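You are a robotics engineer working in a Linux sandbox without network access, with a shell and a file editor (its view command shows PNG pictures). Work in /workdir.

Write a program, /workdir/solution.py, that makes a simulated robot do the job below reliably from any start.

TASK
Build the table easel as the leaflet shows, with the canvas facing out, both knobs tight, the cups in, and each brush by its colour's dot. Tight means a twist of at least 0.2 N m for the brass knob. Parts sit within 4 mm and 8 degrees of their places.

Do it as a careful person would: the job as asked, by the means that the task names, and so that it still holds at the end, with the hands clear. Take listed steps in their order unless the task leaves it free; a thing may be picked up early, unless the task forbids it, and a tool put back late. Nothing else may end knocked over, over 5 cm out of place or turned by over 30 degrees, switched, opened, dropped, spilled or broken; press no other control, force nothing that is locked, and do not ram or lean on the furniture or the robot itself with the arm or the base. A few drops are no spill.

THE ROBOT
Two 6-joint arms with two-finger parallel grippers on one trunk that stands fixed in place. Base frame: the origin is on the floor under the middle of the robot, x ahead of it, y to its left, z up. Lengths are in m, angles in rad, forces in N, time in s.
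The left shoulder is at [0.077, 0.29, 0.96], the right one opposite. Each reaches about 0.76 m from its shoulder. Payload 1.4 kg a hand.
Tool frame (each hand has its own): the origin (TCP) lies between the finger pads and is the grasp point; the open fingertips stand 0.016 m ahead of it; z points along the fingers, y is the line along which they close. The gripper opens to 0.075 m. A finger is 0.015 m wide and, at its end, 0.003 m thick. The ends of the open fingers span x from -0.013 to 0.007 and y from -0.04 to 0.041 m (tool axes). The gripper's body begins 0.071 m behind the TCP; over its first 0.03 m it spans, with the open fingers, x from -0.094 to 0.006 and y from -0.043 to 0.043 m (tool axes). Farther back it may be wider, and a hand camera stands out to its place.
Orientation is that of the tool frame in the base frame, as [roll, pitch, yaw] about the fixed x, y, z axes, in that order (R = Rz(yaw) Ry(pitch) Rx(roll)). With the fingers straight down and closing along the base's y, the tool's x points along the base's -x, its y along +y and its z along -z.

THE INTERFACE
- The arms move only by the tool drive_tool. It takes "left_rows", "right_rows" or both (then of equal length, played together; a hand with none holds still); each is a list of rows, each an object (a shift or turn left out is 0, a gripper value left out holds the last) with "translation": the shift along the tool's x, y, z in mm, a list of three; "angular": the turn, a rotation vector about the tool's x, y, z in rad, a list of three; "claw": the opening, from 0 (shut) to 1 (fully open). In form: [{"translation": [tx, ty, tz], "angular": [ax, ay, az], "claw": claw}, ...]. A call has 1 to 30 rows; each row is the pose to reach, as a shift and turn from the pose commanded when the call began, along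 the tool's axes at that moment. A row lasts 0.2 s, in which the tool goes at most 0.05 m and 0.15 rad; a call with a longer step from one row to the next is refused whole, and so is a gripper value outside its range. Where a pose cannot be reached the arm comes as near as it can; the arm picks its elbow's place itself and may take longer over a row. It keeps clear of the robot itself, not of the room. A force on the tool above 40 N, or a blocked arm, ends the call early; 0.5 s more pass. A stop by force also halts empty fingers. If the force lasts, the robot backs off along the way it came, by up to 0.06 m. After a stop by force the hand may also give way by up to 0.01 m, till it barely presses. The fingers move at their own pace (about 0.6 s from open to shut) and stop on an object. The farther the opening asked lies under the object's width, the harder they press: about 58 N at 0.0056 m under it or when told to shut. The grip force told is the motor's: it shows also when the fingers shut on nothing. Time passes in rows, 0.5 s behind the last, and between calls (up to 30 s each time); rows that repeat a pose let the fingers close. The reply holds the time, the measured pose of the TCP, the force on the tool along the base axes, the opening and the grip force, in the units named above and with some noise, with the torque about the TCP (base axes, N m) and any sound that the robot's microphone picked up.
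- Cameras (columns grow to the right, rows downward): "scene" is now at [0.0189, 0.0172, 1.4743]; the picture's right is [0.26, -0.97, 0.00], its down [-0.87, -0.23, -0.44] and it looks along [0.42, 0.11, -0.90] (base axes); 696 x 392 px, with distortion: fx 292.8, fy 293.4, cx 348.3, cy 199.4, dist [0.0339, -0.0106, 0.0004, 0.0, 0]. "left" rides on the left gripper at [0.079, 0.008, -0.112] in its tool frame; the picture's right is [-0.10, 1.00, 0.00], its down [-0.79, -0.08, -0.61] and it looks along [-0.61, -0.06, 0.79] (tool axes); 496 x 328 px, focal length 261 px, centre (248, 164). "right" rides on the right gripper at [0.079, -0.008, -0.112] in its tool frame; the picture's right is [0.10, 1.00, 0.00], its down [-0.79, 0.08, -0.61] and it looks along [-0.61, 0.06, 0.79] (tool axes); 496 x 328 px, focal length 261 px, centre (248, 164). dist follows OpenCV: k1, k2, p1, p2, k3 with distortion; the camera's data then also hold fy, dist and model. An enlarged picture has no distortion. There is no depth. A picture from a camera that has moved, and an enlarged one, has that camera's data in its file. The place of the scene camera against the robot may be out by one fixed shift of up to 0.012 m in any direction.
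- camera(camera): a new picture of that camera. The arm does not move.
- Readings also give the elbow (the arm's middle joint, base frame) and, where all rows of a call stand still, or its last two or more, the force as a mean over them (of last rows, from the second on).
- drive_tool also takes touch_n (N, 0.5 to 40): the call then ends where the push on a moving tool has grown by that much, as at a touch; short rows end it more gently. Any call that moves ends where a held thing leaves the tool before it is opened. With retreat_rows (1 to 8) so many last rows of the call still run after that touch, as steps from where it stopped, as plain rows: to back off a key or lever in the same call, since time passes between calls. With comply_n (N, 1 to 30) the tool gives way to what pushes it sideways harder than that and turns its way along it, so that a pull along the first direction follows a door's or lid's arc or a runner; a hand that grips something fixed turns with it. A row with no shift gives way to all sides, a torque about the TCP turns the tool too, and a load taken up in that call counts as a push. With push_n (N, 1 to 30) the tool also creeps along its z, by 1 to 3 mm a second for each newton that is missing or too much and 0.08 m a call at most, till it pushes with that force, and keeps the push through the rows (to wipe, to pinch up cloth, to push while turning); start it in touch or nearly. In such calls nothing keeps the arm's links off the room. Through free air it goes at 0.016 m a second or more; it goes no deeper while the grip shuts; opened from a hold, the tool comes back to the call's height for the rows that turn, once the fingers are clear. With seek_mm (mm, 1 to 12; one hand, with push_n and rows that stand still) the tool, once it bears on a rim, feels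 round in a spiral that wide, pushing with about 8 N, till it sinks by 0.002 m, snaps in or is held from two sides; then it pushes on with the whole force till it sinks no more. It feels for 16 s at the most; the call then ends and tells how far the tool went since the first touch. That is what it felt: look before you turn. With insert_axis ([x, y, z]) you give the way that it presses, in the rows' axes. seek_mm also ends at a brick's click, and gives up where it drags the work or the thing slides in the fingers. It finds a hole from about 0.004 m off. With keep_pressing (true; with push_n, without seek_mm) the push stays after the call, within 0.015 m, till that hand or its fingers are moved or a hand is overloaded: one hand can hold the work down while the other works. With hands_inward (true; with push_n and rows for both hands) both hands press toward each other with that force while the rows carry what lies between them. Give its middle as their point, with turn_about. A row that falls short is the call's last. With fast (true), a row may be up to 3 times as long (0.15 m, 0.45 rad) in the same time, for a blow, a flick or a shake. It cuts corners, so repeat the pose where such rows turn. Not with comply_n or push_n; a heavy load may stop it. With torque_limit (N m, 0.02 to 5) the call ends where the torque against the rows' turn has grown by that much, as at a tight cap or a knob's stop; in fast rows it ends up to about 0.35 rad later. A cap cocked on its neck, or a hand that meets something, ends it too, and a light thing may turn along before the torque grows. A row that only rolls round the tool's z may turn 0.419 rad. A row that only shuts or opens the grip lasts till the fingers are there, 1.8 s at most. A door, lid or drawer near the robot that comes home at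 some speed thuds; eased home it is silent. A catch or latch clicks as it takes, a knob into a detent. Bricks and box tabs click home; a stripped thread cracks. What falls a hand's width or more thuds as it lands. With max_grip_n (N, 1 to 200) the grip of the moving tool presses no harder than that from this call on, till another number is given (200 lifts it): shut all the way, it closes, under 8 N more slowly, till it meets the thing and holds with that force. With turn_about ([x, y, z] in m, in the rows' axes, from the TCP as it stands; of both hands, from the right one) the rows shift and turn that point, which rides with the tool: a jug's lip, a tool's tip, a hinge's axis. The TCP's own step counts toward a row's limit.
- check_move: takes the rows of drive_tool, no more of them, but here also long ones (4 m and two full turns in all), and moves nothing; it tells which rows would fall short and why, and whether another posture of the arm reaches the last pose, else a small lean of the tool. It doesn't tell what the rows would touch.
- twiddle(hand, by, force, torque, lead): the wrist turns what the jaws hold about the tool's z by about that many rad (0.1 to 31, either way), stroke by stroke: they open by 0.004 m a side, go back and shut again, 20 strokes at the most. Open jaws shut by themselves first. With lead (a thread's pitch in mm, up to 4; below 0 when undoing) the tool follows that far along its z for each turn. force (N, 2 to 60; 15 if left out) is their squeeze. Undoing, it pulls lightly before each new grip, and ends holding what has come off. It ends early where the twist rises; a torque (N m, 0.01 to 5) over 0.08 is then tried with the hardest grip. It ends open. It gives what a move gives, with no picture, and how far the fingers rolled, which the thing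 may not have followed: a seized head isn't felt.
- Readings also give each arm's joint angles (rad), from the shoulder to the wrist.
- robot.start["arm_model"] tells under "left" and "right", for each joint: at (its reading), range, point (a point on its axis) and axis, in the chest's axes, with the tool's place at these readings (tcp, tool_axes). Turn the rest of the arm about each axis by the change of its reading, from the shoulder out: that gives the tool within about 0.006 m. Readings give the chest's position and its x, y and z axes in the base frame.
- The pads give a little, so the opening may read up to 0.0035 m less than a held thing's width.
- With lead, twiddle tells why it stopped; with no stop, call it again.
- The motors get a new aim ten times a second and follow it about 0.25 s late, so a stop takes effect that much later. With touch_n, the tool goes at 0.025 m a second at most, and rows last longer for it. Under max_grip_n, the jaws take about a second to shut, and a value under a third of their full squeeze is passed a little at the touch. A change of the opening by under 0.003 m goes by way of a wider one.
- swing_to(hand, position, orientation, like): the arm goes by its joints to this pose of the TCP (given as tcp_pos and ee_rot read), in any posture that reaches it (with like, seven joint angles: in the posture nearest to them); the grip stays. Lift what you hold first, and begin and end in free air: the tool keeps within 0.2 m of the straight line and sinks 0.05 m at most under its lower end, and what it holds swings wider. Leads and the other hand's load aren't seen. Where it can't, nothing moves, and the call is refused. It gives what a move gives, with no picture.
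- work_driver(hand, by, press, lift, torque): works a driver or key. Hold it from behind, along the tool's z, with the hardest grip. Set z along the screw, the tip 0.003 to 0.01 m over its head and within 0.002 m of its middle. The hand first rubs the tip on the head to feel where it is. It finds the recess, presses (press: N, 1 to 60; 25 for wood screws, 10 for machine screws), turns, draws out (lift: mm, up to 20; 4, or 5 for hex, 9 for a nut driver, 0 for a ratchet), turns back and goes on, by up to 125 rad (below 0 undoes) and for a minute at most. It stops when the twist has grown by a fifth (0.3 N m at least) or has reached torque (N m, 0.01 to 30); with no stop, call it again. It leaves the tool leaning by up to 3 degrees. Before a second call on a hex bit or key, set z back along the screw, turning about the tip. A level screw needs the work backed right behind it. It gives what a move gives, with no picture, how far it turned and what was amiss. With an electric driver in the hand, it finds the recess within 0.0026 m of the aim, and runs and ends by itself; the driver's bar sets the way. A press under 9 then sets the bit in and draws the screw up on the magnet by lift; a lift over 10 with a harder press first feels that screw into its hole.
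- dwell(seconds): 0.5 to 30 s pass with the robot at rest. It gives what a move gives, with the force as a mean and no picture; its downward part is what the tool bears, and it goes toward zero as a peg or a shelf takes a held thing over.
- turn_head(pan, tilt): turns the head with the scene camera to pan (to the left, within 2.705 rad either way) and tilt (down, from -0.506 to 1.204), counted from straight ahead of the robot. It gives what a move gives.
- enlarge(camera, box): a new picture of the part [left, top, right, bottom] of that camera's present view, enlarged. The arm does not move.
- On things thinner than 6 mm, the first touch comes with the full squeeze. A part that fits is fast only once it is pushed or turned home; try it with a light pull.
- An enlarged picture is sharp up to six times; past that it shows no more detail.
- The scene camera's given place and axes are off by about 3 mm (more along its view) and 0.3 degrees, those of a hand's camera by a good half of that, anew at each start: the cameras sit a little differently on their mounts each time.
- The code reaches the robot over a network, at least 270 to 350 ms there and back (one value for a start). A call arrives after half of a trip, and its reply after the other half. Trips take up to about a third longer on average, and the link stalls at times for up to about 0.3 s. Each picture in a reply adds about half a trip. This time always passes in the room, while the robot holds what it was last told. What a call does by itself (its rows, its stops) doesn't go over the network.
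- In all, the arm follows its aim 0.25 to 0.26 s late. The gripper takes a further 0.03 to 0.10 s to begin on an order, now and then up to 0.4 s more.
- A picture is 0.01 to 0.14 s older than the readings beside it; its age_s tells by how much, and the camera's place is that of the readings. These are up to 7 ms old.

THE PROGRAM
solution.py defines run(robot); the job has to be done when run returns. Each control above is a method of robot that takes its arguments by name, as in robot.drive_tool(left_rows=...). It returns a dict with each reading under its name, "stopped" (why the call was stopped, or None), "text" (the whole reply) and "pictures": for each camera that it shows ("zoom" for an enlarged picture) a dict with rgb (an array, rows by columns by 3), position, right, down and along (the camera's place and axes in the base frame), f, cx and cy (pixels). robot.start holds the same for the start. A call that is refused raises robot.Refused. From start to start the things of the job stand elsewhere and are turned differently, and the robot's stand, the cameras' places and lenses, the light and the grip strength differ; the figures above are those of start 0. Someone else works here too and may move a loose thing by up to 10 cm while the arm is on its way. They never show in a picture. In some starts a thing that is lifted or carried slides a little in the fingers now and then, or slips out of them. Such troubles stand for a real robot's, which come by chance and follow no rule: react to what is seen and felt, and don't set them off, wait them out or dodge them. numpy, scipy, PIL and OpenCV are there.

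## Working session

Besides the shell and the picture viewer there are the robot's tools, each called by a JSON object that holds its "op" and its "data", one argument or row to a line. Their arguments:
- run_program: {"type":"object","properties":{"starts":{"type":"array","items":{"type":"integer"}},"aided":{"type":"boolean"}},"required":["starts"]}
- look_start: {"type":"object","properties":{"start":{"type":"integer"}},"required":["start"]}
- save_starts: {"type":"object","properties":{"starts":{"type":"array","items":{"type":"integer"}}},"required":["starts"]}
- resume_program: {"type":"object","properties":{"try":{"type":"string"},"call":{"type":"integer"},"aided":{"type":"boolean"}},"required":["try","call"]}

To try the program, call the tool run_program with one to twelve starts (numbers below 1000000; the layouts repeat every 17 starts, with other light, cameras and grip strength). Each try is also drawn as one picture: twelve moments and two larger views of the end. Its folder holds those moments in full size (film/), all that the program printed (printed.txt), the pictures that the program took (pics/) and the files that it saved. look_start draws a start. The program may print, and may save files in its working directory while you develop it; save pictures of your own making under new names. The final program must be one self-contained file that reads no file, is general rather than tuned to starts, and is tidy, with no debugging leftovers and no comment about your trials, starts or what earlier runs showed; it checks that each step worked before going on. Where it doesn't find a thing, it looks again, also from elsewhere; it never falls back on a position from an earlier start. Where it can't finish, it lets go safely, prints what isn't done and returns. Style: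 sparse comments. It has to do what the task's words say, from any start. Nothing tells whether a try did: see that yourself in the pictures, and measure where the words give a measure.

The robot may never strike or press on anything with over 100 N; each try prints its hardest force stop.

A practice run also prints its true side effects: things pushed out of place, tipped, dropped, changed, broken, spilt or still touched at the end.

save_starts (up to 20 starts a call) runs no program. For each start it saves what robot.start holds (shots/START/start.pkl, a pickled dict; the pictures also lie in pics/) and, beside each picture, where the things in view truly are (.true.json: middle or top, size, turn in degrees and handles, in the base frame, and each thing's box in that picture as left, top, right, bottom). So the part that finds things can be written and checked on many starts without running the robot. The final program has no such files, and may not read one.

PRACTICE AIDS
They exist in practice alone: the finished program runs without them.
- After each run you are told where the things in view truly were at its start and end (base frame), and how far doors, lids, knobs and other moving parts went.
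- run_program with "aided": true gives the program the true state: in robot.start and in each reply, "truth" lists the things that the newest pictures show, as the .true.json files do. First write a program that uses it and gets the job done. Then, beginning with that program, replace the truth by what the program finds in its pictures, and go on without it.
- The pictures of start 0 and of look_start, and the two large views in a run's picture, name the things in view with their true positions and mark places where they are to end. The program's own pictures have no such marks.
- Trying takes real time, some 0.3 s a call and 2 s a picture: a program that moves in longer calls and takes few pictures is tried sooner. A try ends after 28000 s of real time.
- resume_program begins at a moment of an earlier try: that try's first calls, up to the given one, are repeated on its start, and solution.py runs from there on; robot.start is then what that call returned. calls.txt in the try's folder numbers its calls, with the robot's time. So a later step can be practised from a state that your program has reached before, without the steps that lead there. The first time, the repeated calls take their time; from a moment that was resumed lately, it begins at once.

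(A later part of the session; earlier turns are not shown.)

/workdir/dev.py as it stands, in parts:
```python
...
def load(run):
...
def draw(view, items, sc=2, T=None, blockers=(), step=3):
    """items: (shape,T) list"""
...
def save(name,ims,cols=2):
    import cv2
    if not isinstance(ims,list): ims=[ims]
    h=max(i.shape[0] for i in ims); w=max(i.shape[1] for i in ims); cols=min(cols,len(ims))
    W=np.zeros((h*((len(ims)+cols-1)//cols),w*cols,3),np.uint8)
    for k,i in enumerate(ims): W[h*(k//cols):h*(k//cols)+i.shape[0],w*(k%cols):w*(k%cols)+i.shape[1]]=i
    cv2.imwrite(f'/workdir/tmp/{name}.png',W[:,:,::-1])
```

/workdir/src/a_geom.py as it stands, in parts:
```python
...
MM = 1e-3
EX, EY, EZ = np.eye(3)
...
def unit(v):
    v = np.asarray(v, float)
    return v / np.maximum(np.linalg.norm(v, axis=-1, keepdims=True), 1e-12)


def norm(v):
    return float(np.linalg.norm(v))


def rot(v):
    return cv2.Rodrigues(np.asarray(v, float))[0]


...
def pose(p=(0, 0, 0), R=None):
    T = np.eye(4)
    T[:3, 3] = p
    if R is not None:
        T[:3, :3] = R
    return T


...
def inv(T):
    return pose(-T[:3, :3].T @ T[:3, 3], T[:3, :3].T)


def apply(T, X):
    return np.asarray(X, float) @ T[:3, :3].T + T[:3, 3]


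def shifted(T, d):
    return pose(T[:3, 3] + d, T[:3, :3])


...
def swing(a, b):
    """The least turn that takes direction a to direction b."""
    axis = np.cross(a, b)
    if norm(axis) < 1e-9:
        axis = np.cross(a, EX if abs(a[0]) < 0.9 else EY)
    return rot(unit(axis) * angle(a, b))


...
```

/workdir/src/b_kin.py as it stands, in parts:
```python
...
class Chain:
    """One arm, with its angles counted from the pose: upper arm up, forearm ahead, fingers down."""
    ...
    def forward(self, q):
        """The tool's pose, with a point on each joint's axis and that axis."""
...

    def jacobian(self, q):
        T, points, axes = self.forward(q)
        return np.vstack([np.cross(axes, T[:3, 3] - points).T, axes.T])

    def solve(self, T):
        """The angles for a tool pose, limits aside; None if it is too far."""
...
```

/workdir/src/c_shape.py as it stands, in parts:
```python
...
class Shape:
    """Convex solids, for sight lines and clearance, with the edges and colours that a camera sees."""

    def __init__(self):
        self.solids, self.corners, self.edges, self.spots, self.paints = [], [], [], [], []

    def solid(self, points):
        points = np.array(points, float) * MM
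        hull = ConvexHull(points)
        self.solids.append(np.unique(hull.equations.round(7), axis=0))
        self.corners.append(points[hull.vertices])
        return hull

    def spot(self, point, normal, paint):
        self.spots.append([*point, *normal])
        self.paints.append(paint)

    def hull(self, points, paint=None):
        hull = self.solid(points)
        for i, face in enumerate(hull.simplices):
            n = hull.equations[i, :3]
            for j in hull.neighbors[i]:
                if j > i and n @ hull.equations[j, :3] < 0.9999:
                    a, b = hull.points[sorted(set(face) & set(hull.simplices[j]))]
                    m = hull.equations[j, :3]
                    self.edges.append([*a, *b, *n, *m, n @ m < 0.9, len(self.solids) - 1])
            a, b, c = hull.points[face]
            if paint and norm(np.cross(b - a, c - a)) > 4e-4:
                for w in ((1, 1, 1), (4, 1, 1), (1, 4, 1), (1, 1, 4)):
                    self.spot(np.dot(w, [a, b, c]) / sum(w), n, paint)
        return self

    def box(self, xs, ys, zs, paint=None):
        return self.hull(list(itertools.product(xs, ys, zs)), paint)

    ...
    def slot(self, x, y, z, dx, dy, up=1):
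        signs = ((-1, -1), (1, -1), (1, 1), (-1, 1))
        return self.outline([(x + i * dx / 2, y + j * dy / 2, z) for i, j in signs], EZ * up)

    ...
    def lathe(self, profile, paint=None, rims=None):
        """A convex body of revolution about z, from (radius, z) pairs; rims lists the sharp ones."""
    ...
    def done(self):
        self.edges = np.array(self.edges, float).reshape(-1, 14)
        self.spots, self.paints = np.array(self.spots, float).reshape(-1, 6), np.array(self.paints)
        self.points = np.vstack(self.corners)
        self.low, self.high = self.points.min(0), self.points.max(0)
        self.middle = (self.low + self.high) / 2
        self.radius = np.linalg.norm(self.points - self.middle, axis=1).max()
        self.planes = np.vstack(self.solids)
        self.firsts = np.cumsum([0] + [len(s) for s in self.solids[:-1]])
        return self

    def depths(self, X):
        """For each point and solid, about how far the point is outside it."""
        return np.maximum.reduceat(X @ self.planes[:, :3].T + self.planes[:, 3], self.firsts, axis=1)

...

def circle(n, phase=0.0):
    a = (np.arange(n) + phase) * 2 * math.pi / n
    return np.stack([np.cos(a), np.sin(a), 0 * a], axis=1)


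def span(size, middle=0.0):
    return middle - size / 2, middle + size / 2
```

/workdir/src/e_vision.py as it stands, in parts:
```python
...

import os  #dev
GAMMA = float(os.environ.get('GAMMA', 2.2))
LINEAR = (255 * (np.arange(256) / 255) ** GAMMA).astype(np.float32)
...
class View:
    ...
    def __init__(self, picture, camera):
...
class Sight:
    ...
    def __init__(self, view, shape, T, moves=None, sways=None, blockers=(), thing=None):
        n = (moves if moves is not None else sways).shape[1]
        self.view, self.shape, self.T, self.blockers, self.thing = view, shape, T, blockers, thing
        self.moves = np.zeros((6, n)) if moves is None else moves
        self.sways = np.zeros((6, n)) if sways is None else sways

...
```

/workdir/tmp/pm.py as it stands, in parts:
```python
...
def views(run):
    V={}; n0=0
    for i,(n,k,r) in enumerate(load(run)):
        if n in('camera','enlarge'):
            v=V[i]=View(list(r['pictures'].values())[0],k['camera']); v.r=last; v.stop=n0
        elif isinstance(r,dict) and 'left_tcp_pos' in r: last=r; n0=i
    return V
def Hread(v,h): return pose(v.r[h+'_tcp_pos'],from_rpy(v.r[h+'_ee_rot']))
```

```bash
cd /workdir && python3 - <<'EOF'
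s=open('src/e_vision.py').read()
s=s.replace("import os  #dev\nGAMMA = float(os.environ.get('GAMMA', 2.2))","GAMMA = 2.0")
open('src/e_vision.py','w').write(s)
s=open('src/c_shape.py').read()
s=s.replace('''        self.corners.append(points[hull.vertices])
        return hull
''','''        self.corners.append(points[hull.vertices])
        for i, j, a, b in creases(hull):
            self.skin.append(np.linspace(a, b, int(norm(b - a) / self.grain) + 2))
        return hull

    def block(self, xs, ys, zs):
        self.solid(list(itertools.product(xs, ys, zs)))
        return self

    def rod(self, a, b, radius, sides=8):
        ring = circle(sides, 0.5) @ swing(EZ, unit(np.subtract(b, a))).T * radius / math.cos(math.pi / sides)
        self.solid(np.vstack([ring + a, ring + b]))
        return self
''')
s=s.replace('''    def __init__(self):
        self.solids, self.corners, self.edges, self.spots, self.paints = [], [], [], [], []
''','''    def __init__(self, grain=8):
        self.solids, self.corners, self.skin, self.edges, self.spots, self.paints = [], [], [], [], [], []
        self.grain = grain * MM
''')
a=s.index("        for i, face in enumerate(hull.simplices):"); b=s.index("            a, b, c = hull.points[face]")
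s=s[:a]+'''        normals = hull.equations[:, :3]
        for i, j, a, b in creases(hull):
            self.edges.append([*a, *b, *normals[i], *normals[j], normals[i] @ normals[j] < 0.6, len(self.solids) - 1])
        for face, n in zip(hull.simplices, normals):
'''+s[b:]
s=s.replace('''        self.points = np.vstack(self.corners)
''','''        self.points = np.vstack(self.corners)
        self.skin = np.unique(np.vstack(self.skin).round(5), axis=0)
''')
s=s.replace('''def circle(n''','''def creases(hull):
    for i, face in enumerate(hull.simplices):
        for j in hull.neighbors[i]:
            if j > i and hull.equations[i, :3] @ hull.equations[j, :3] < 0.9999:
                yield (i, j, *hull.points[sorted(set(face) & set(hull.simplices[j]))])


def clearance(these, those, enough):
    """The least distance between two lists of (shape, pose), counted up to enough."""
    if not these or not those:
        return enough
    middles = [np.array([apply(T, s.middle) for s, T in group]) for group in (these, those)]
    radii = [np.array([s.radius for s, _ in group]) for group in (these, those)]
    apart = np.linalg.norm(middles[0][:, None] - middles[1], axis=2) - radii[0][:, None] - radii[1]
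    least = enough
    for i, j in zip(*np.nonzero(apart < enough)):
        (a, A), (b, B) = these[i], those[j]
        M = inv(B) @ A
        pairs = (a, b, M), (b, a, inv(M))
        if all(q.outside(apply(N, p.middle)) < p.radius + least for p, q, N in pairs):
            for p, q, N in pairs:
                X = apply(N, p.skin)
                X = X[q.outside(X) < least]
                if len(X):
                    least = min(least, q.depths(X).min())
    return least


def circle(n''')
s=s.replace('''    def depths(self, X):''','''    def outside(self, X):
        d = np.abs(X - self.middle) - (self.high - self.middle)
        return np.maximum(np.maximum(d[..., 0], d[..., 1]), d[..., 2])

    def depths(self, X):''')
open('src/c_shape.py','w').write(s)
s=open('src/b_kin.py').read()
s=s.replace('''    def jacobian(self''','''    def links(self, q):
        """The frames of upper arm, forearm and wrist, each at its first joint."""
        points = self.forward(q)[1]
        return [pose(points[i], rot(EZ * q[0]) @ rot(EY * q[1:i + 1].sum())) for i in (1, 2, 3)]

    def jacobian(self''')
open('src/b_kin.py','w').write(s)
EOF
cat > src/d_models.py <<'EOF'
from c_shape import *  #dev


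# ---------------------------------------------------------------- the kit and the robot
# The easel's frame: origin on the mat between the mortises, x to the back, y to the left.
# Every part is drawn as it sits in the finished easel; the peg points along its own z.

POSTS = (70, -70)
BASE_TOP = 27.8
CUP_HOLES = [(-92.7, y) for y in (30, -30)]
BRUSH_HOLES = [(-92.7, y) for y in (118, 80, -80, -118)]
DOT_X = -107.4
PEG_HOLE, SHOULDER, STUD_TIP = 53, 205, 228
MAT_THICK, REST_HEIGHT = 8.7, 10
BRUSH_COLOURS = ('red', 'yellow', 'green', 'blue')


def base_shape():
    s = Shape().box((-114.7, -70.7), span(270), (0, BASE_TOP), 'wood').box((25.3, 50.1), span(102), (0, 19.3))
    for y in POSTS:
        s.box((-70.7, 54.8), span(38, y), (0, BASE_TOP), 'wood').slot(0, y, BASE_TOP, 14.2, 20.3)
    for x, y in CUP_HOLES:
        s.ring((x, y, BASE_TOP), 15.5)
    for x, y in BRUSH_HOLES:
        s.ring((x, y, BASE_TOP), 7.4).ring((DOT_X, y, BASE_TOP + 0.3), 4.4)
    return s.done()


def fence_shape():
    s = Shape()
    for k in (-1, 1):
        s.box((-123.3, -115.9), span(29.6, 70 * k), (0, 11.4)).box((-109.5, -75), span(7.6, 139.6 * k), (0, 11.4))
    return s.done()


def bar_shape(xs, length, paint, lip=None):
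    s = Shape().box(xs, span(length), (0, 11.8), paint)
    if lip:
        s.box((xs[0], xs[0] + 5), span(length), lip, paint)
    for y in POSTS:
        s.slot(0, y, 11.8, 15.7, 21.7).slot(0, y, 0, 15.7, 21.7, -1)
    return s.done()


def rail_shape():
    s = Shape().box(span(27.7), span(179.7), (0, 9.8), 'walnut')
    for y in POSTS:
        s.ring((0, y, 9.8), 8.5).ring((0, y, 9.8), 5.6)
    return s.done()


def upright_shape():
    levels = ((5.5, 8.5, 0), (7, 10, 3), (7, 10, 195), (3.2, 6.2, SHOULDER))
    s = Shape().hull([(i * x, j * y, z) for x, y, z in levels for i in (-1, 1) for j in (-1, 1)], 'wood')
    s.lathe([(2.9, SHOULDER), (2.9, 223), (0.7, STUD_TIP)], rims=())
    return s.ring((-7, 0, PEG_HOLE), 3.1, -EX).ring((7, 0, PEG_HOLE), 3.1, EX).done()


def peg_shape():
    head = [p for z in (-19.4, 0) for p in circle(8, 0.5) * 7 / math.cos(math.pi / 8) + EZ * z]
    s = Shape().hull(head).lathe([(2.9, 0), (2.9, 25), (1.5, 28)], 'walnut', rims=())
    for n, z in itertools.product(circle(8), (-15, -10, -5)):
        s.spot((7 * n + EZ * z) * MM, n, 'walnut')
    return s.done()


def cup_shape():
    s = Shape().lathe([(14.2, 0), (15, 2), (15, 40)], 'white').ring((0, 0, 40), 11.8)
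    for p in circle(16):
        s.spot((13.4 * p + EZ * 40) * MM, EZ, 'white')
    return s.done()


def knob_shape():
    s = Shape().lathe([(12.9, 5), (12.9, 13), (12, 14)], rims=(0, 2)).lathe([(8, 0), (8, 5)], rims=(0,))
    for p in circle(16):
        s.spot((8 * p + EZ * 14) * MM, EZ, 'brass')
        s.spot((10.5 * p + EZ * 5) * MM, -EZ, 'brass')
        s.spot((12.9 * p + EZ * 9) * MM, p, 'brass')
    return s.ring((0, 0, 14), 3.2).ring((0, 0, 0), 3.2, -EZ).done()


def brush_shape(colour):
    s = Shape().lathe([(5.5, 0), (6.9, 3), (6.9, 66)], colour, rims=(0,))
    return s.lathe([(7.2, 66), (7.2, 88)], rims=(0,)).lathe([(7.55, 88), (7.55, 106)]).done()


def canvas_shape():
    s = Shape().box(span(12.9), span(159.2), (0, 99.5))
    for y, z in itertools.product((-10, 0, 10), (20, 35, 50, 65, 80)):
        s.spot(np.array([-6.45, y, z]) * MM, -EX, 'pink')
    for y in range(-70, 71, 20):
        s.spot(np.array([0, y, 99.5]) * MM, EZ, 'white')
    return s.done()


SHAPES = {
    'upright': upright_shape(), 'peg': peg_shape(), 'cup': cup_shape(), 'knob': knob_shape(),
    'canvas': canvas_shape(), 'rail': rail_shape(), 'brace': bar_shape(span(31.8), 189.6, 'wood'),
    'ledge': bar_shape((-27.8, 15.8), 209.6, 'teal', (11.8, 23.6)),
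    'clamp': bar_shape((-30, 15.8), 183.8, 'pink', (-6.8, 0)),
    **{colour: brush_shape(colour) for colour in BRUSH_COLOURS}}
BASE = base_shape()
MAT = Shape(60).box((-179.8, 119.3), span(838.8), (-MAT_THICK, 0), 'mat').done()
RACKS = [fence_shape(), Shape().box((-19.7, 89.8), span(39.8, -190), (0, 19.6)).done(),
         Shape().box((-9.9, 20.1), (-409.6, -235), (0, 17.7)).done(),
         Shape().box((64.5, 72.2), span(69.6, -325), (0, 14.4)).box((87.8, 95.5), span(69.6, -325), (0, 14.4)).done()]


def finger_shape(side):
    s = Shape(5)
    levels = [(16, -5.5, 5.5, 0, 2), (-12, -30.5, 6, 0, 7.5), (-57, -70, 6, 2.5, 28)]
    for pair in zip(levels, levels[1:]):
        s.hull([(x, side * y, z) for z, *xs, y0, y1 in pair for x in xs for y in (y0, y1)])
    s.solid([(x, side * y, z) for x, z in ((-45, -30), (-94, -52), (-94, -70), (-45, -70)) for y in (2, 21)])
    return s.block((-45, 6) if side < 0 else (-94, -45), (side * 2, side * 36), (-72, -57)).block((-94, 6), (2 * side, 28 * side), (-70, -57)).done()


def palm_shape(side):
    s = Shape(12).block((-94, 6), span(86), (-91, -60)).block((-93, -70), span(26), (-110, -90))
    s.rod((-44, 0, -90), (-44, 0, -190), 28.5).rod((-20, 2 * side, -120), (85, 8 * side, -122), 5, 4)
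    lean = rot(EZ * 0.1 * side) @ rot(EY * -0.66)
    s.solid(np.array(list(itertools.product((-12, 12), repeat=3))) @ lean.T + (87, 8.7 * side, -122))
    return s.done()


FINGERS = {side: finger_shape(side) for side in (-1, 1)}
PALMS = {'left': palm_shape(1), 'right': palm_shape(-1)}
LINKS = [
    Shape(30).block(span(60), span(66), (0, 264)).block(span(72), span(100), (170, 298)).rod((0, -50, 0), (0, 50, 0), 40).done(),
    Shape(30).block((0, 245), span(56), span(56, 60)).block((-30, 90), span(72), (-20, 92)).rod((245, -35, 60), (245, 35, 60), 31).done(),
    Shape(12).rod((28, 0, -74), (92, 0, -74), 31).block((-15, 45), span(76), (-45, 20)).block((28, 72), span(60), (-74, -20)).done()]
EOF
cat > tmp/t6.py <<'EOF'
import sys; sys.path.insert(0,'/workdir')
from dev import *
from e_vision import *
from pm import views,Hread
st=load(6)[0][2]; ch={h:Chain(st['arm_model'][h],np.array([0,0,.96])) for h in ('left','right')}
D=pickle.load(open('ba.pkl','rb'))
def ov(v,h,run):
    v.T=shifted(v.told,[-0.0005,0.0046,0.0096]); H=Hread(v,h)
    if run==4: H=D[v.stop][1]@inv(D[v.stop][2])@H
    else: H=ch[h].forward(ch[h].solve(H)+np.array([5,-3,2,-14,-26,-20])*MM)[0]
    q=ch[h].solve(H); w=v.r[h+'_gripper_width']
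    its=list(zip(LINKS,ch[h].links(q)))+[(PALMS[h],H)]+[(FINGERS[k],H@pose([0,k*w/2,0])) for k in (-1,1)]
    for s,_ in its:
        e=[]
        for c in s.corners:
            hu=ConvexHull(c); e+=[[*a,*b,*hu.equations[i,:3],*hu.equations[j,:3],0,-1] for i,j,a,b in creases(hu)]
        s.edges=np.array(e)
    v.rgb=(255*(v.rgb/255)**.7).astype(np.uint8)
    return draw(v,its,1,step=1.5)
V=views(6); V4=views(4)
save('a',[ov(V[13],'right',6),ov(V[21],'right',6),ov(V4[35],'left',4),ov(V4[108],'left',4),ov(V4[147],'right',4),ov(V4[66],'left',4)])
EOF
cd tmp; python3 t6.py
```

```text
(no output)
```

View /workdir/tmp/a.png

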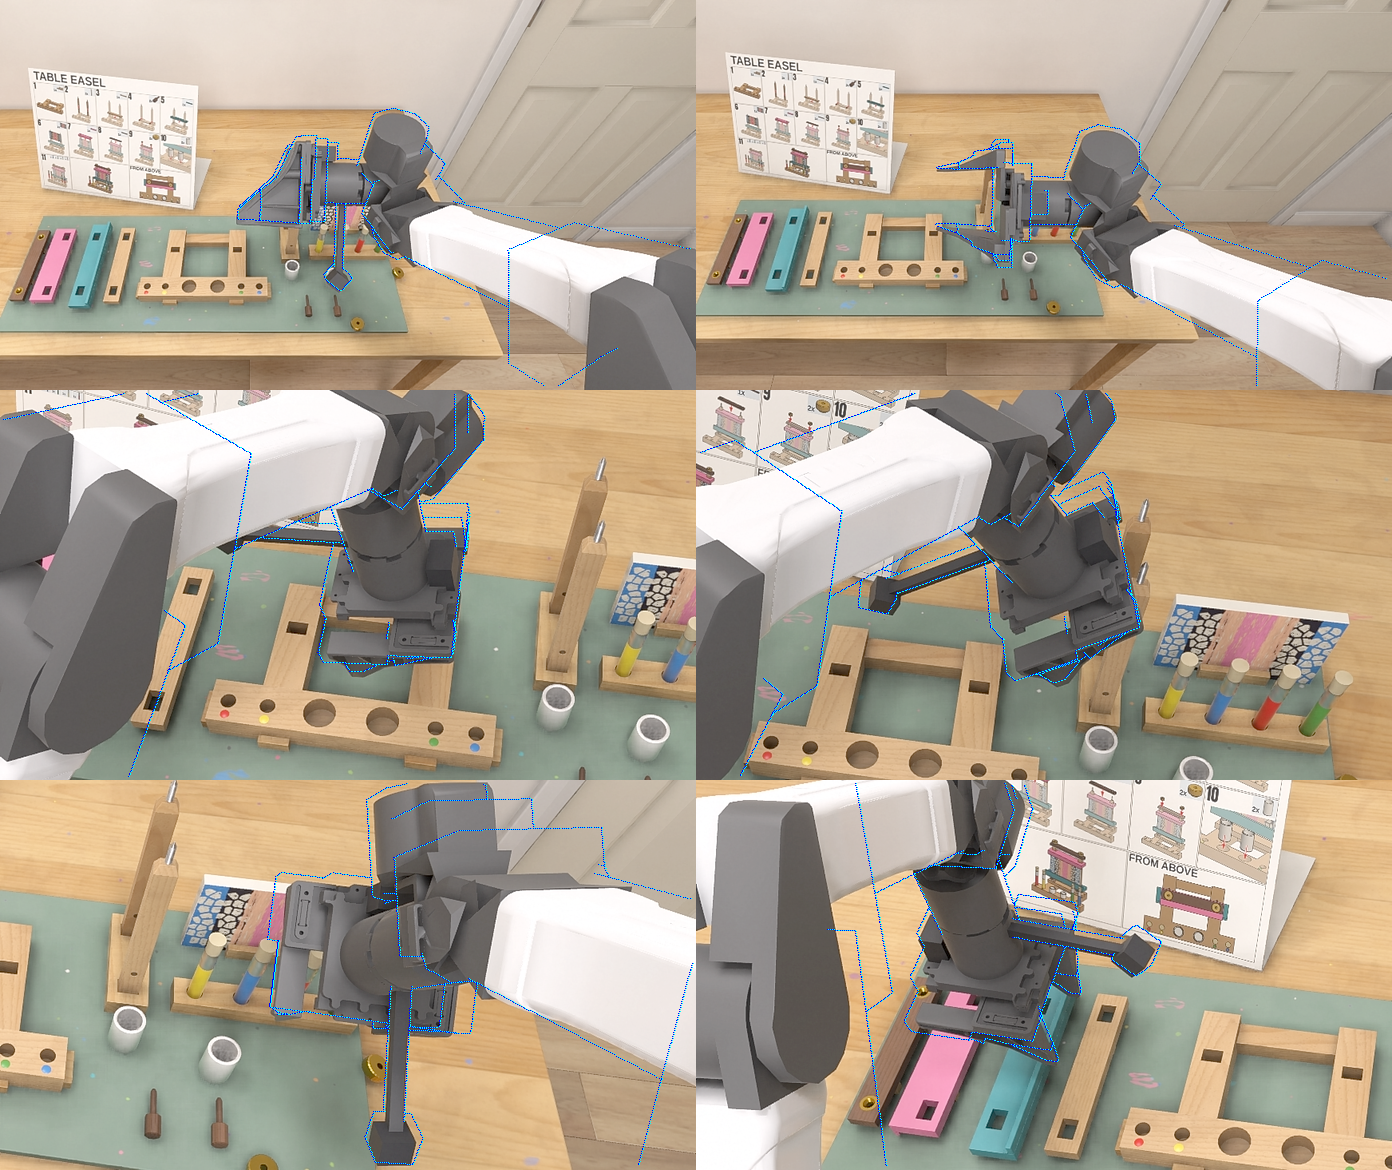

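```bash
cd /workdir && ls -la . src tmp runs && wc -l src/*.py dev.py
```

```text
.:
total 52
drwxr-xr-x  9 agent agent 4096 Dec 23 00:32 .
drwxr-xr-x 22 root  root  4096 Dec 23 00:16 ..
drwxr-xr-x  2 agent agent 4096 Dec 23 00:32 __pycache__
-rw-r--r--  1 agent agent 2270 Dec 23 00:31 dev.py
-rw-r--r--  1 agent agent  527 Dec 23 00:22 mont.py
drwxr-xr-x  2 agent agent 4096 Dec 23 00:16 pics
drwxr-xr-x  7 agent agent 4096 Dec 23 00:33 runs
drwxr-xr-x 19 agent agent 4096 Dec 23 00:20 shots
-rw-r--r--  1 agent agent 2768 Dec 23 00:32 solution.py
drwxr-xr-x  3 agent agent 4096 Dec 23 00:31 src
drwxr-xr-x  3 agent agent 4096 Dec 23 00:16 start0
drwxr-xr-x  2 agent agent 4096 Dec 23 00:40 tmp

runs:
total 28
drwxr-xr-x 7 agent agent 4096 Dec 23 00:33 .
drwxr-xr-x 9 agent agent 4096 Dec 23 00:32 ..
drwxr-xr-x 4 agent agent 4096 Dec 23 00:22 002_start0
drwxr-xr-x 4 agent agent 4096 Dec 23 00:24 003_start0
drwxr-xr-x 4 agent agent 4096 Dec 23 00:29 004_start0
drwxr-xr-x 4 agent agent 4096 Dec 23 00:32 005_start0
drwxr-xr-x 4 agent agent 4096 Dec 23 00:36 006_start0

src:
total 48
drwxr-xr-x 3 agent agent 4096 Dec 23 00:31 .
drwxr-xr-x 9 agent agent 4096 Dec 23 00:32 ..
drwxr-xr-x 2 agent agent 4096 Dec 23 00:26 __pycache__
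-rw-r--r-- 1 agent agent 2502 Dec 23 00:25 a_geom.py
-rw-r--r-- 1 agent agent 3690 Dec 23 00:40 b_kin.py
-rw-r--r-- 1 agent agent 8191 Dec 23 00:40 c_shape.py
-rw-r--r-- 1 agent agent 5691 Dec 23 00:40 d_models.py
-rw-r--r-- 1 agent agent 9923 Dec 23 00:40 e_vision.py

tmp:
total 11688
drwxr-xr-x 2 agent agent    4096 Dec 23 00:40 .
drwxr-xr-x 9 agent agent    4096 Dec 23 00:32 ..
-rw-r--r-- 1 agent agent 2240575 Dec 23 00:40 a.png
-rw-r--r-- 1 agent agent 1938270 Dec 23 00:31 b.png
-rw-r--r-- 1 agent agent  137429 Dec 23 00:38 ba.pkl
-rw-r--r-- 1 agent agent    4104 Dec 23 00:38 ba.py
-rw-r--r-- 1 agent agent 1242099 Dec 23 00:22 c.png
-rw-r--r-- 1 agent agent    1204 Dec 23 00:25 k.py
-rw-r--r-- 1 agent agent 2048391 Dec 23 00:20 m0.png
-rw-r--r-- 1 agent agent 2403764 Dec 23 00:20 m1.png
-rw-r--r-- 1 agent agent 1879911 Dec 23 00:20 m2.png
-rw-r--r-- 1 agent agent    1093 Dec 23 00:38 o1
-rw-r--r-- 1 agent agent    1091 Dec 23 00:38 o2
-rw-r--r-- 1 agent agent    4212 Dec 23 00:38 pm.py
-rw-r--r-- 1 agent agent    1511 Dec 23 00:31 t1.py
-rw-r--r-- 1 agent agent     329 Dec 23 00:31 t2.py
-rw-r--r-- 1 agent agent    1215 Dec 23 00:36 t3.py
-rw-r--r-- 1 agent agent     510 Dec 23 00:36 t4.py
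-rw-r--r-- 1 agent agent    1533 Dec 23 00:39 t5.py
-rw-r--r-- 1 agent agent    1050 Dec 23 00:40 t6.py
  108 src/a_geom.py
   78 src/b_kin.py
  173 src/c_shape.py
  132 src/d_models.py
  206 src/e_vision.py
   49 dev.py
  746 total
```

```bash
cd /workdir && cat src/a_geom.py src/b_kin.py src/c_shape.py
```

```text
import itertools
import math

import cv2
import numpy as np
from scipy.spatial import ConvexHull

MM = 1e-3
EX, EY, EZ = np.eye(3)


# ---------------------------------------------------------------- geometry

def unit(v):
    v = np.asarray(v, float)
    return v / np.maximum(np.linalg.norm(v, axis=-1, keepdims=True), 1e-12)


def norm(v):
    return float(np.linalg.norm(v))


def rot(v):
    return cv2.Rodrigues(np.asarray(v, float))[0]


def rotvec(R):
    v = np.array([R[2, 1] - R[1, 2], R[0, 2] - R[2, 0], R[1, 0] - R[0, 1]]) / 2
    s, c = norm(v), (np.trace(R) - 1) / 2
    if s < 1e-6 and c < 0:
        return math.pi * unit(max((R + np.eye(3)).T, key=norm))
    return v * (math.atan2(s, c) / s if s > 1e-12 else 1.0)


def pose(p=(0, 0, 0), R=None):
    T = np.eye(4)
    T[:3, 3] = p
    if R is not None:
        T[:3, :3] = R
    return T


def at_mm(x=0.0, y=0.0, z=0.0, R=None):
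    return pose(np.array([x, y, z]) * MM, R)


def inv(T):
    return pose(-T[:3, :3].T @ T[:3, 3], T[:3, :3].T)


def apply(T, X):
    return np.asarray(X, float) @ T[:3, :3].T + T[:3, 3]


def shifted(T, d):
    return pose(T[:3, 3] + d, T[:3, :3])


def nudged(T, d):
    """T shifted by d[:3] and turned about its own origin by d[3:], in outer axes."""
    return pose(T[:3, 3] + d[:3], rot(d[3:]) @ T[:3, :3])


def gap(A, B):
    """The nudge that takes B to A."""
    return np.concatenate([A[:3, 3] - B[:3, 3], rotvec(A[:3, :3] @ B[:3, :3].T)])


def turned_about(T, point, v):
    R = rot(v)
    return pose(point + R @ (T[:3, 3] - point), R @ T[:3, :3])


def skew(v):
    return np.array([[0, -v[2], v[1]], [v[2], 0, -v[0]], [-v[1], v[0], 0.0]])


def heading(v):
    return math.atan2(v[1], v[0])


def wrap(a):
    return (a + math.pi) % (2 * math.pi) - math.pi


def angle(a, b):
    return math.atan2(norm(np.cross(a, b)), float(np.dot(a, b)))


def swing(a, b):
    """The least turn that takes direction a to direction b."""
    axis = np.cross(a, b)
    if norm(axis) < 1e-9:
        axis = np.cross(a, EX if abs(a[0]) < 0.9 else EY)
    return rot(unit(axis) * angle(a, b))


def tool_axes(yaw, tilt=0.0, roll=0.0):
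    """Fingers down, their tips leant by tilt toward the heading yaw."""
    return rot(EZ * yaw) @ rot(EX * roll) @ rot(EY * -tilt) @ np.diag([-1.0, 1.0, -1.0])


def from_rpy(r):
    return rot(EZ * r[2]) @ rot(EY * r[1]) @ rot(EX * r[0])


def to_rpy(R):
    return [math.atan2(R[2, 1], R[2, 2]), -math.asin(np.clip(R[2, 0], -1, 1)), math.atan2(R[1, 0], R[0, 0])]
from a_geom import *  #dev


# ---------------------------------------------------------------- arm kinematics

class Chain:
    """One arm, with its angles counted from the pose: upper arm up, forearm ahead, fingers down."""
    AXES = np.array([EZ, EY, EY, EY, EX, EZ])
    ZERO = np.array([0, 0, math.pi / 2, math.pi / 2, math.pi / 2, 0])
    USED = [0, 1, 3, 4, 5, 6]

    def __init__(self, model, chest):
        now = np.array(model['at'])[self.USED]
        points = np.array(model['point'])[self.USED] + chest
        axes = unit(np.array(model['axis'])[self.USED])
        M, at_zero, sign = np.eye(4), [], []
        for i in range(6):
            at_zero.append(apply(M, points[i]))
            sign.append(np.sign(M[:3, :3] @ axes[i] @ self.AXES[i]))
            M = M @ turned_about(np.eye(4), points[i], axes[i] * (self.ZERO[i] - now[i]))
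        self.points, self.sign = np.array(at_zero), np.array(sign)
        self.home = pose(apply(M, np.array(model['tcp']) + chest), tool_axes(0))
        self.limits = np.sort((np.array(model['range'])[self.USED].T - self.ZERO) * self.sign, axis=0)
        self.cross = np.array([self.points[5, 0], self.points[0, 1], self.points[4, 2]])
        self.cross_in_tool = apply(inv(self.home), self.cross)
        self.shoulder = np.array([*self.points[0, :2], self.points[1, 2]])

    def from_reading(self, angles):
        return (np.array(angles)[self.USED] - self.ZERO) * self.sign

    def forward(self, q):
        """The tool's pose, with a point on each joint's axis and that axis."""
        R, t = np.eye(3), np.zeros(3)
        points, axes = np.empty((6, 3)), np.empty((6, 3))
        for i in range(6):
            points[i], axes[i] = R @ self.points[i] + t, R @ self.AXES[i]
            R = R @ rot(self.AXES[i] * q[i])
            t = points[i] - R @ self.points[i]
        return pose(t, R) @ self.home, points, axes

    def links(self, q):
        """The frames of upper arm, forearm and wrist, each at its first joint."""
        points = self.forward(q)[1]
        return [pose(points[i], rot(EZ * q[0]) @ rot(EY * q[1:i + 1].sum())) for i in (1, 2, 3)]

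    def jacobian(self, q):
        T, points, axes = self.forward(q)
        return np.vstack([np.cross(axes, T[:3, 3] - points).T, axes.T])

    def solve(self, T):
        """The angles for a tool pose, limits aside; None if it is too far."""
        w = apply(T, self.cross_in_tool) - self.shoulder
        turn = heading(w)
        R = rot(EZ * -turn) @ T[:3, :3] @ self.home[:3, :3].T
        pitch = math.atan2(R[0, 2], R[2, 2])
        side = -math.asin(np.clip(R[1, 2], -1, 1))
        roll = math.atan2(R[1, 0], R[1, 1])
        drop = self.points[3, 2] - self.cross[2]
        r = norm(w[:2]) + drop * math.sin(pitch) - (self.points[1, 0] - self.shoulder[0])
        z = w[2] + drop * math.cos(pitch)
        upper, fore = self.points[2] - self.points[1], self.points[3] - self.points[2]
        a, b = norm(upper), norm(fore)
        c = (r * r + z * z - a * a - b * b) / (2 * a * b)
        if abs(c) > 1:
            return None
        bend = math.acos(c)
        lean = math.atan2(r, z) - math.atan2(b * math.sin(bend), a + b * c)
        elbow = bend - math.atan2(fore[0], fore[2])
        return np.array([turn, lean, elbow, pitch - lean - elbow, side, roll])

    def slack(self, T):
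        """How far (rad) the pose is from the joints' ends and from a straight elbow."""
        q = self.solve(T)
        if q is None:
            return -1.0
        fore = self.points[3] - self.points[2]
        bend = q[2] + math.atan2(fore[0], fore[2])
        return float(min((q - self.limits[0]).min(), (self.limits[1] - q).min(), (bend - 0.25) / 2))
from b_kin import *  #dev


# ---------------------------------------------------------------- shapes (given in mm, kept in m)

class Shape:
    """Convex solids, for sight lines and clearance, with the edges and colours that a camera sees."""

    def __init__(self, grain=8):
        self.solids, self.corners, self.skin, self.edges, self.spots, self.paints = [], [], [], [], [], []
        self.grain = grain * MM

    def solid(self, points):
        points = np.array(points, float) * MM
        hull = ConvexHull(points)
        self.solids.append(np.unique(hull.equations.round(7), axis=0))
        self.corners.append(points[hull.vertices])
        for i, j, a, b in creases(hull):
            self.skin.append(np.linspace(a, b, int(norm(b - a) / self.grain) + 2))
        return hull

    def block(self, xs, ys, zs):
        self.solid(list(itertools.product(xs, ys, zs)))
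        return self

    def rod(self, a, b, radius, sides=8):
        ring = circle(sides, 0.5) @ swing(EZ, unit(np.subtract(b, a))).T * radius / math.cos(math.pi / sides)
        self.solid(np.vstack([ring + a, ring + b]))
        return self

    def spot(self, point, normal, paint):
        self.spots.append([*point, *normal])
        self.paints.append(paint)

    def hull(self, points, paint=None):
        hull = self.solid(points)
        normals = hull.equations[:, :3]
        for i, j, a, b in creases(hull):
            self.edges.append([*a, *b, *normals[i], *normals[j], normals[i] @ normals[j] < 0.6, len(self.solids) - 1])
        for face, n in zip(hull.simplices, normals):
            a, b, c = hull.points[face]
            if paint and norm(np.cross(b - a, c - a)) > 4e-4:
                for w in ((1, 1, 1), (4, 1, 1), (1, 4, 1), (1, 1, 4)):
                    self.spot(np.dot(w, [a, b, c]) / sum(w), n, paint)
        return self

    def box(self, xs, ys, zs, paint=None):
        return self.hull(list(itertools.product(xs, ys, zs)), paint)

    def outline(self, points, normal):
        points = np.array(points, float) * MM
        for a, b in zip(points, np.roll(points, -1, axis=0)):
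            self.edges.append([*a, *b, *normal, *normal, True, -1])
        return self

    def slot(self, x, y, z, dx, dy, up=1):
        signs = ((-1, -1), (1, -1), (1, 1), (-1, 1))
        return self.outline([(x + i * dx / 2, y + j * dy / 2, z) for i, j in signs], EZ * up)

    def ring(self, centre, radius, normal=EZ):
        return self.outline(np.array(centre) + radius * 1.003 * circle(32) @ swing(EZ, normal).T, normal)

    def lathe(self, profile, paint=None, rims=None):
        """A convex body of revolution about z, from (radius, z) pairs; rims lists the sharp ones."""
        self.solid([p for r, z in profile for p in circle(10) * r * 0.99 + EZ * z])
        spokes, mids = circle(40), circle(40, 0.5)
        slopes = [(0, -1)] + [unit([z1 - z0, r0 - r1]) for (r0, z0), (r1, z1) in zip(profile, profile[1:])] + [(0, 1)]
        normals = [mids * s[0] + EZ * s[1] for s in slopes]
        rings = [(spokes * r * 1.001 + EZ * z) * MM for r, z in profile]
        for k, ring in enumerate(rings):
            sharp = k in rims if rims is not None else np.dot(slopes[k], slopes[k + 1]) < 0.8
            for i in range(40):
                self.edges.append([*ring[i], *ring[(i + 1) % 40], *normals[k][i], *normals[k + 1][i], sharp, -1])
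            for i in range(40 if k else 0):
                self.edges.append([*rings[k - 1][i], *ring[i], *normals[k][i - 1], *normals[k][i], False, -1])
                if paint and i % 3 == 0 and profile[k][1] - profile[k - 1][1] > 5:
                    for s in (0.25, 0.5, 0.75):
                        self.spot(s * ring[i] + (1 - s) * rings[k - 1][i], normals[k][i], paint)
        return self

    def done(self):
        self.edges = np.array(self.edges, float).reshape(-1, 14)
        self.spots, self.paints = np.array(self.spots, float).reshape(-1, 6), np.array(self.paints)
        self.points = np.vstack(self.corners)
        self.skin = np.unique(np.vstack(self.skin).round(5), axis=0)
        self.low, self.high = self.points.min(0), self.points.max(0)
        self.middle = (self.low + self.high) / 2
        self.radius = np.linalg.norm(self.points - self.middle, axis=1).max()
        self.planes = np.vstack(self.solids)
        self.firsts = np.cumsum([0] + [len(s) for s in self.solids[:-1]])
        return self

    def outside(self, X):
        d = np.abs(X - self.middle) - (self.high - self.middle)
        return np.maximum(np.maximum(d[..., 0], d[..., 1]), d[..., 2])

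    def depths(self, X):
        """For each point and solid, about how far the point is outside it."""
        return np.maximum.reduceat(X @ self.planes[:, :3].T + self.planes[:, 3], self.firsts, axis=1)

    def hides(self, eye, X, grow):
        ray = X - eye
        s = np.clip(ray @ (self.middle - eye) / np.maximum((ray * ray).sum(1), 1e-12), 0, 1)
        near = np.linalg.norm(eye + ray * s[:, None] - self.middle, axis=1) < self.radius + max(grow, 0)
        hidden = np.zeros(len(X), bool)
        if near.any():
            start = self.planes[:, :3] @ eye + self.planes[:, 3] - grow
            rate = ray[near] @ self.planes[:, :3].T
            rate[np.abs(rate) < 1e-12] = 1e-12
            t = -start / rate
            enter = np.maximum.reduceat(np.where(rate < 0, t, 0), self.firsts, axis=1)
            leave = np.minimum.reduceat(np.where(rate > 0, t, 1), self.firsts, axis=1)
            hidden[near] = (np.maximum(enter, 0) < np.minimum(leave, 1)).any(1)
        return hidden

    def sample(self, eye, step):
        """Points, tangents and edge numbers on the edges seen from eye, step rad apart."""
        e = self.edges
        sight = unit(eye - (e[:, :3] + e[:, 3:6]) / 2)
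        f1, f2 = (e[:, 6:9] * sight).sum(1), (e[:, 9:12] * sight).sum(1)
        flat = (e[:, 6:9] == e[:, 9:12]).all(1)
        crease = (e[:, 12] > 0) & (np.minimum(f1, f2) > np.where(flat, 0.2, 0.1))
        index = np.flatnonzero(crease | (f1 * f2 < 0))
        a, b = e[index, :3], e[index, 3:6]
        arc = np.linalg.norm(unit(a - eye) - unit(b - eye), axis=1)
        ends = np.cumsum(arc)
        marks = np.arange(step / 2, ends[-1] if len(ends) else 0, step)
        k = np.searchsorted(ends, marks)
        s = (ends[k] - marks) / arc[k]
        da, db = np.linalg.norm(a[k] - eye, axis=1), np.linalg.norm(b[k] - eye, axis=1)
        s = (s / da / (s / da + (1 - s) / db))[:, None]
        X, tangent, index = a[k] * s + b[k] * (1 - s), unit(b[k] - a[k]), index[k]
        keep = ~self.hides(eye, X, -0.15 * MM)
        if len(self.solids) > 1 and len(X):
            keep &= (e[index, 13] < 0) | ((self.depths(X) < 0.05 * MM).sum(1) < 2)
        return X[keep], tangent[keep], index[keep]


def creases(hull):
    for i, face in enumerate(hull.simplices):
        for j in hull.neighbors[i]:
            if j > i and hull.equations[i, :3] @ hull.equations[j, :3] < 0.9999:
                yield (i, j, *hull.points[sorted(set(face) & set(hull.simplices[j]))])


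def clearance(these, those, enough):
    """The least distance between two lists of (shape, pose), counted up to enough."""
    if not these or not those:
        return enough
    middles = [np.array([apply(T, s.middle) for s, T in group]) for group in (these, those)]
    radii = [np.array([s.radius for s, _ in group]) for group in (these, those)]
    apart = np.linalg.norm(middles[0][:, None] - middles[1], axis=2) - radii[0][:, None] - radii[1]
    least = enough
    for i, j in zip(*np.nonzero(apart < enough)):
        (a, A), (b, B) = these[i], those[j]
        M = inv(B) @ A
        pairs = (a, b, M), (b, a, inv(M))
        if all(q.outside(apply(N, p.middle)) < p.radius + least for p, q, N in pairs):
            for p, q, N in pairs:
                X = apply(N, p.skin)
                X = X[q.outside(X) < least]
                if len(X):
                    least = min(least, q.depths(X).min())
    return least


def circle(n, phase=0.0):
    a = (np.arange(n) + phase) * 2 * math.pi / n
    return np.stack([np.cos(a), np.sin(a), 0 * a], axis=1)


def span(size, middle=0.0):
    return middle - size / 2, middle + size / 2
```

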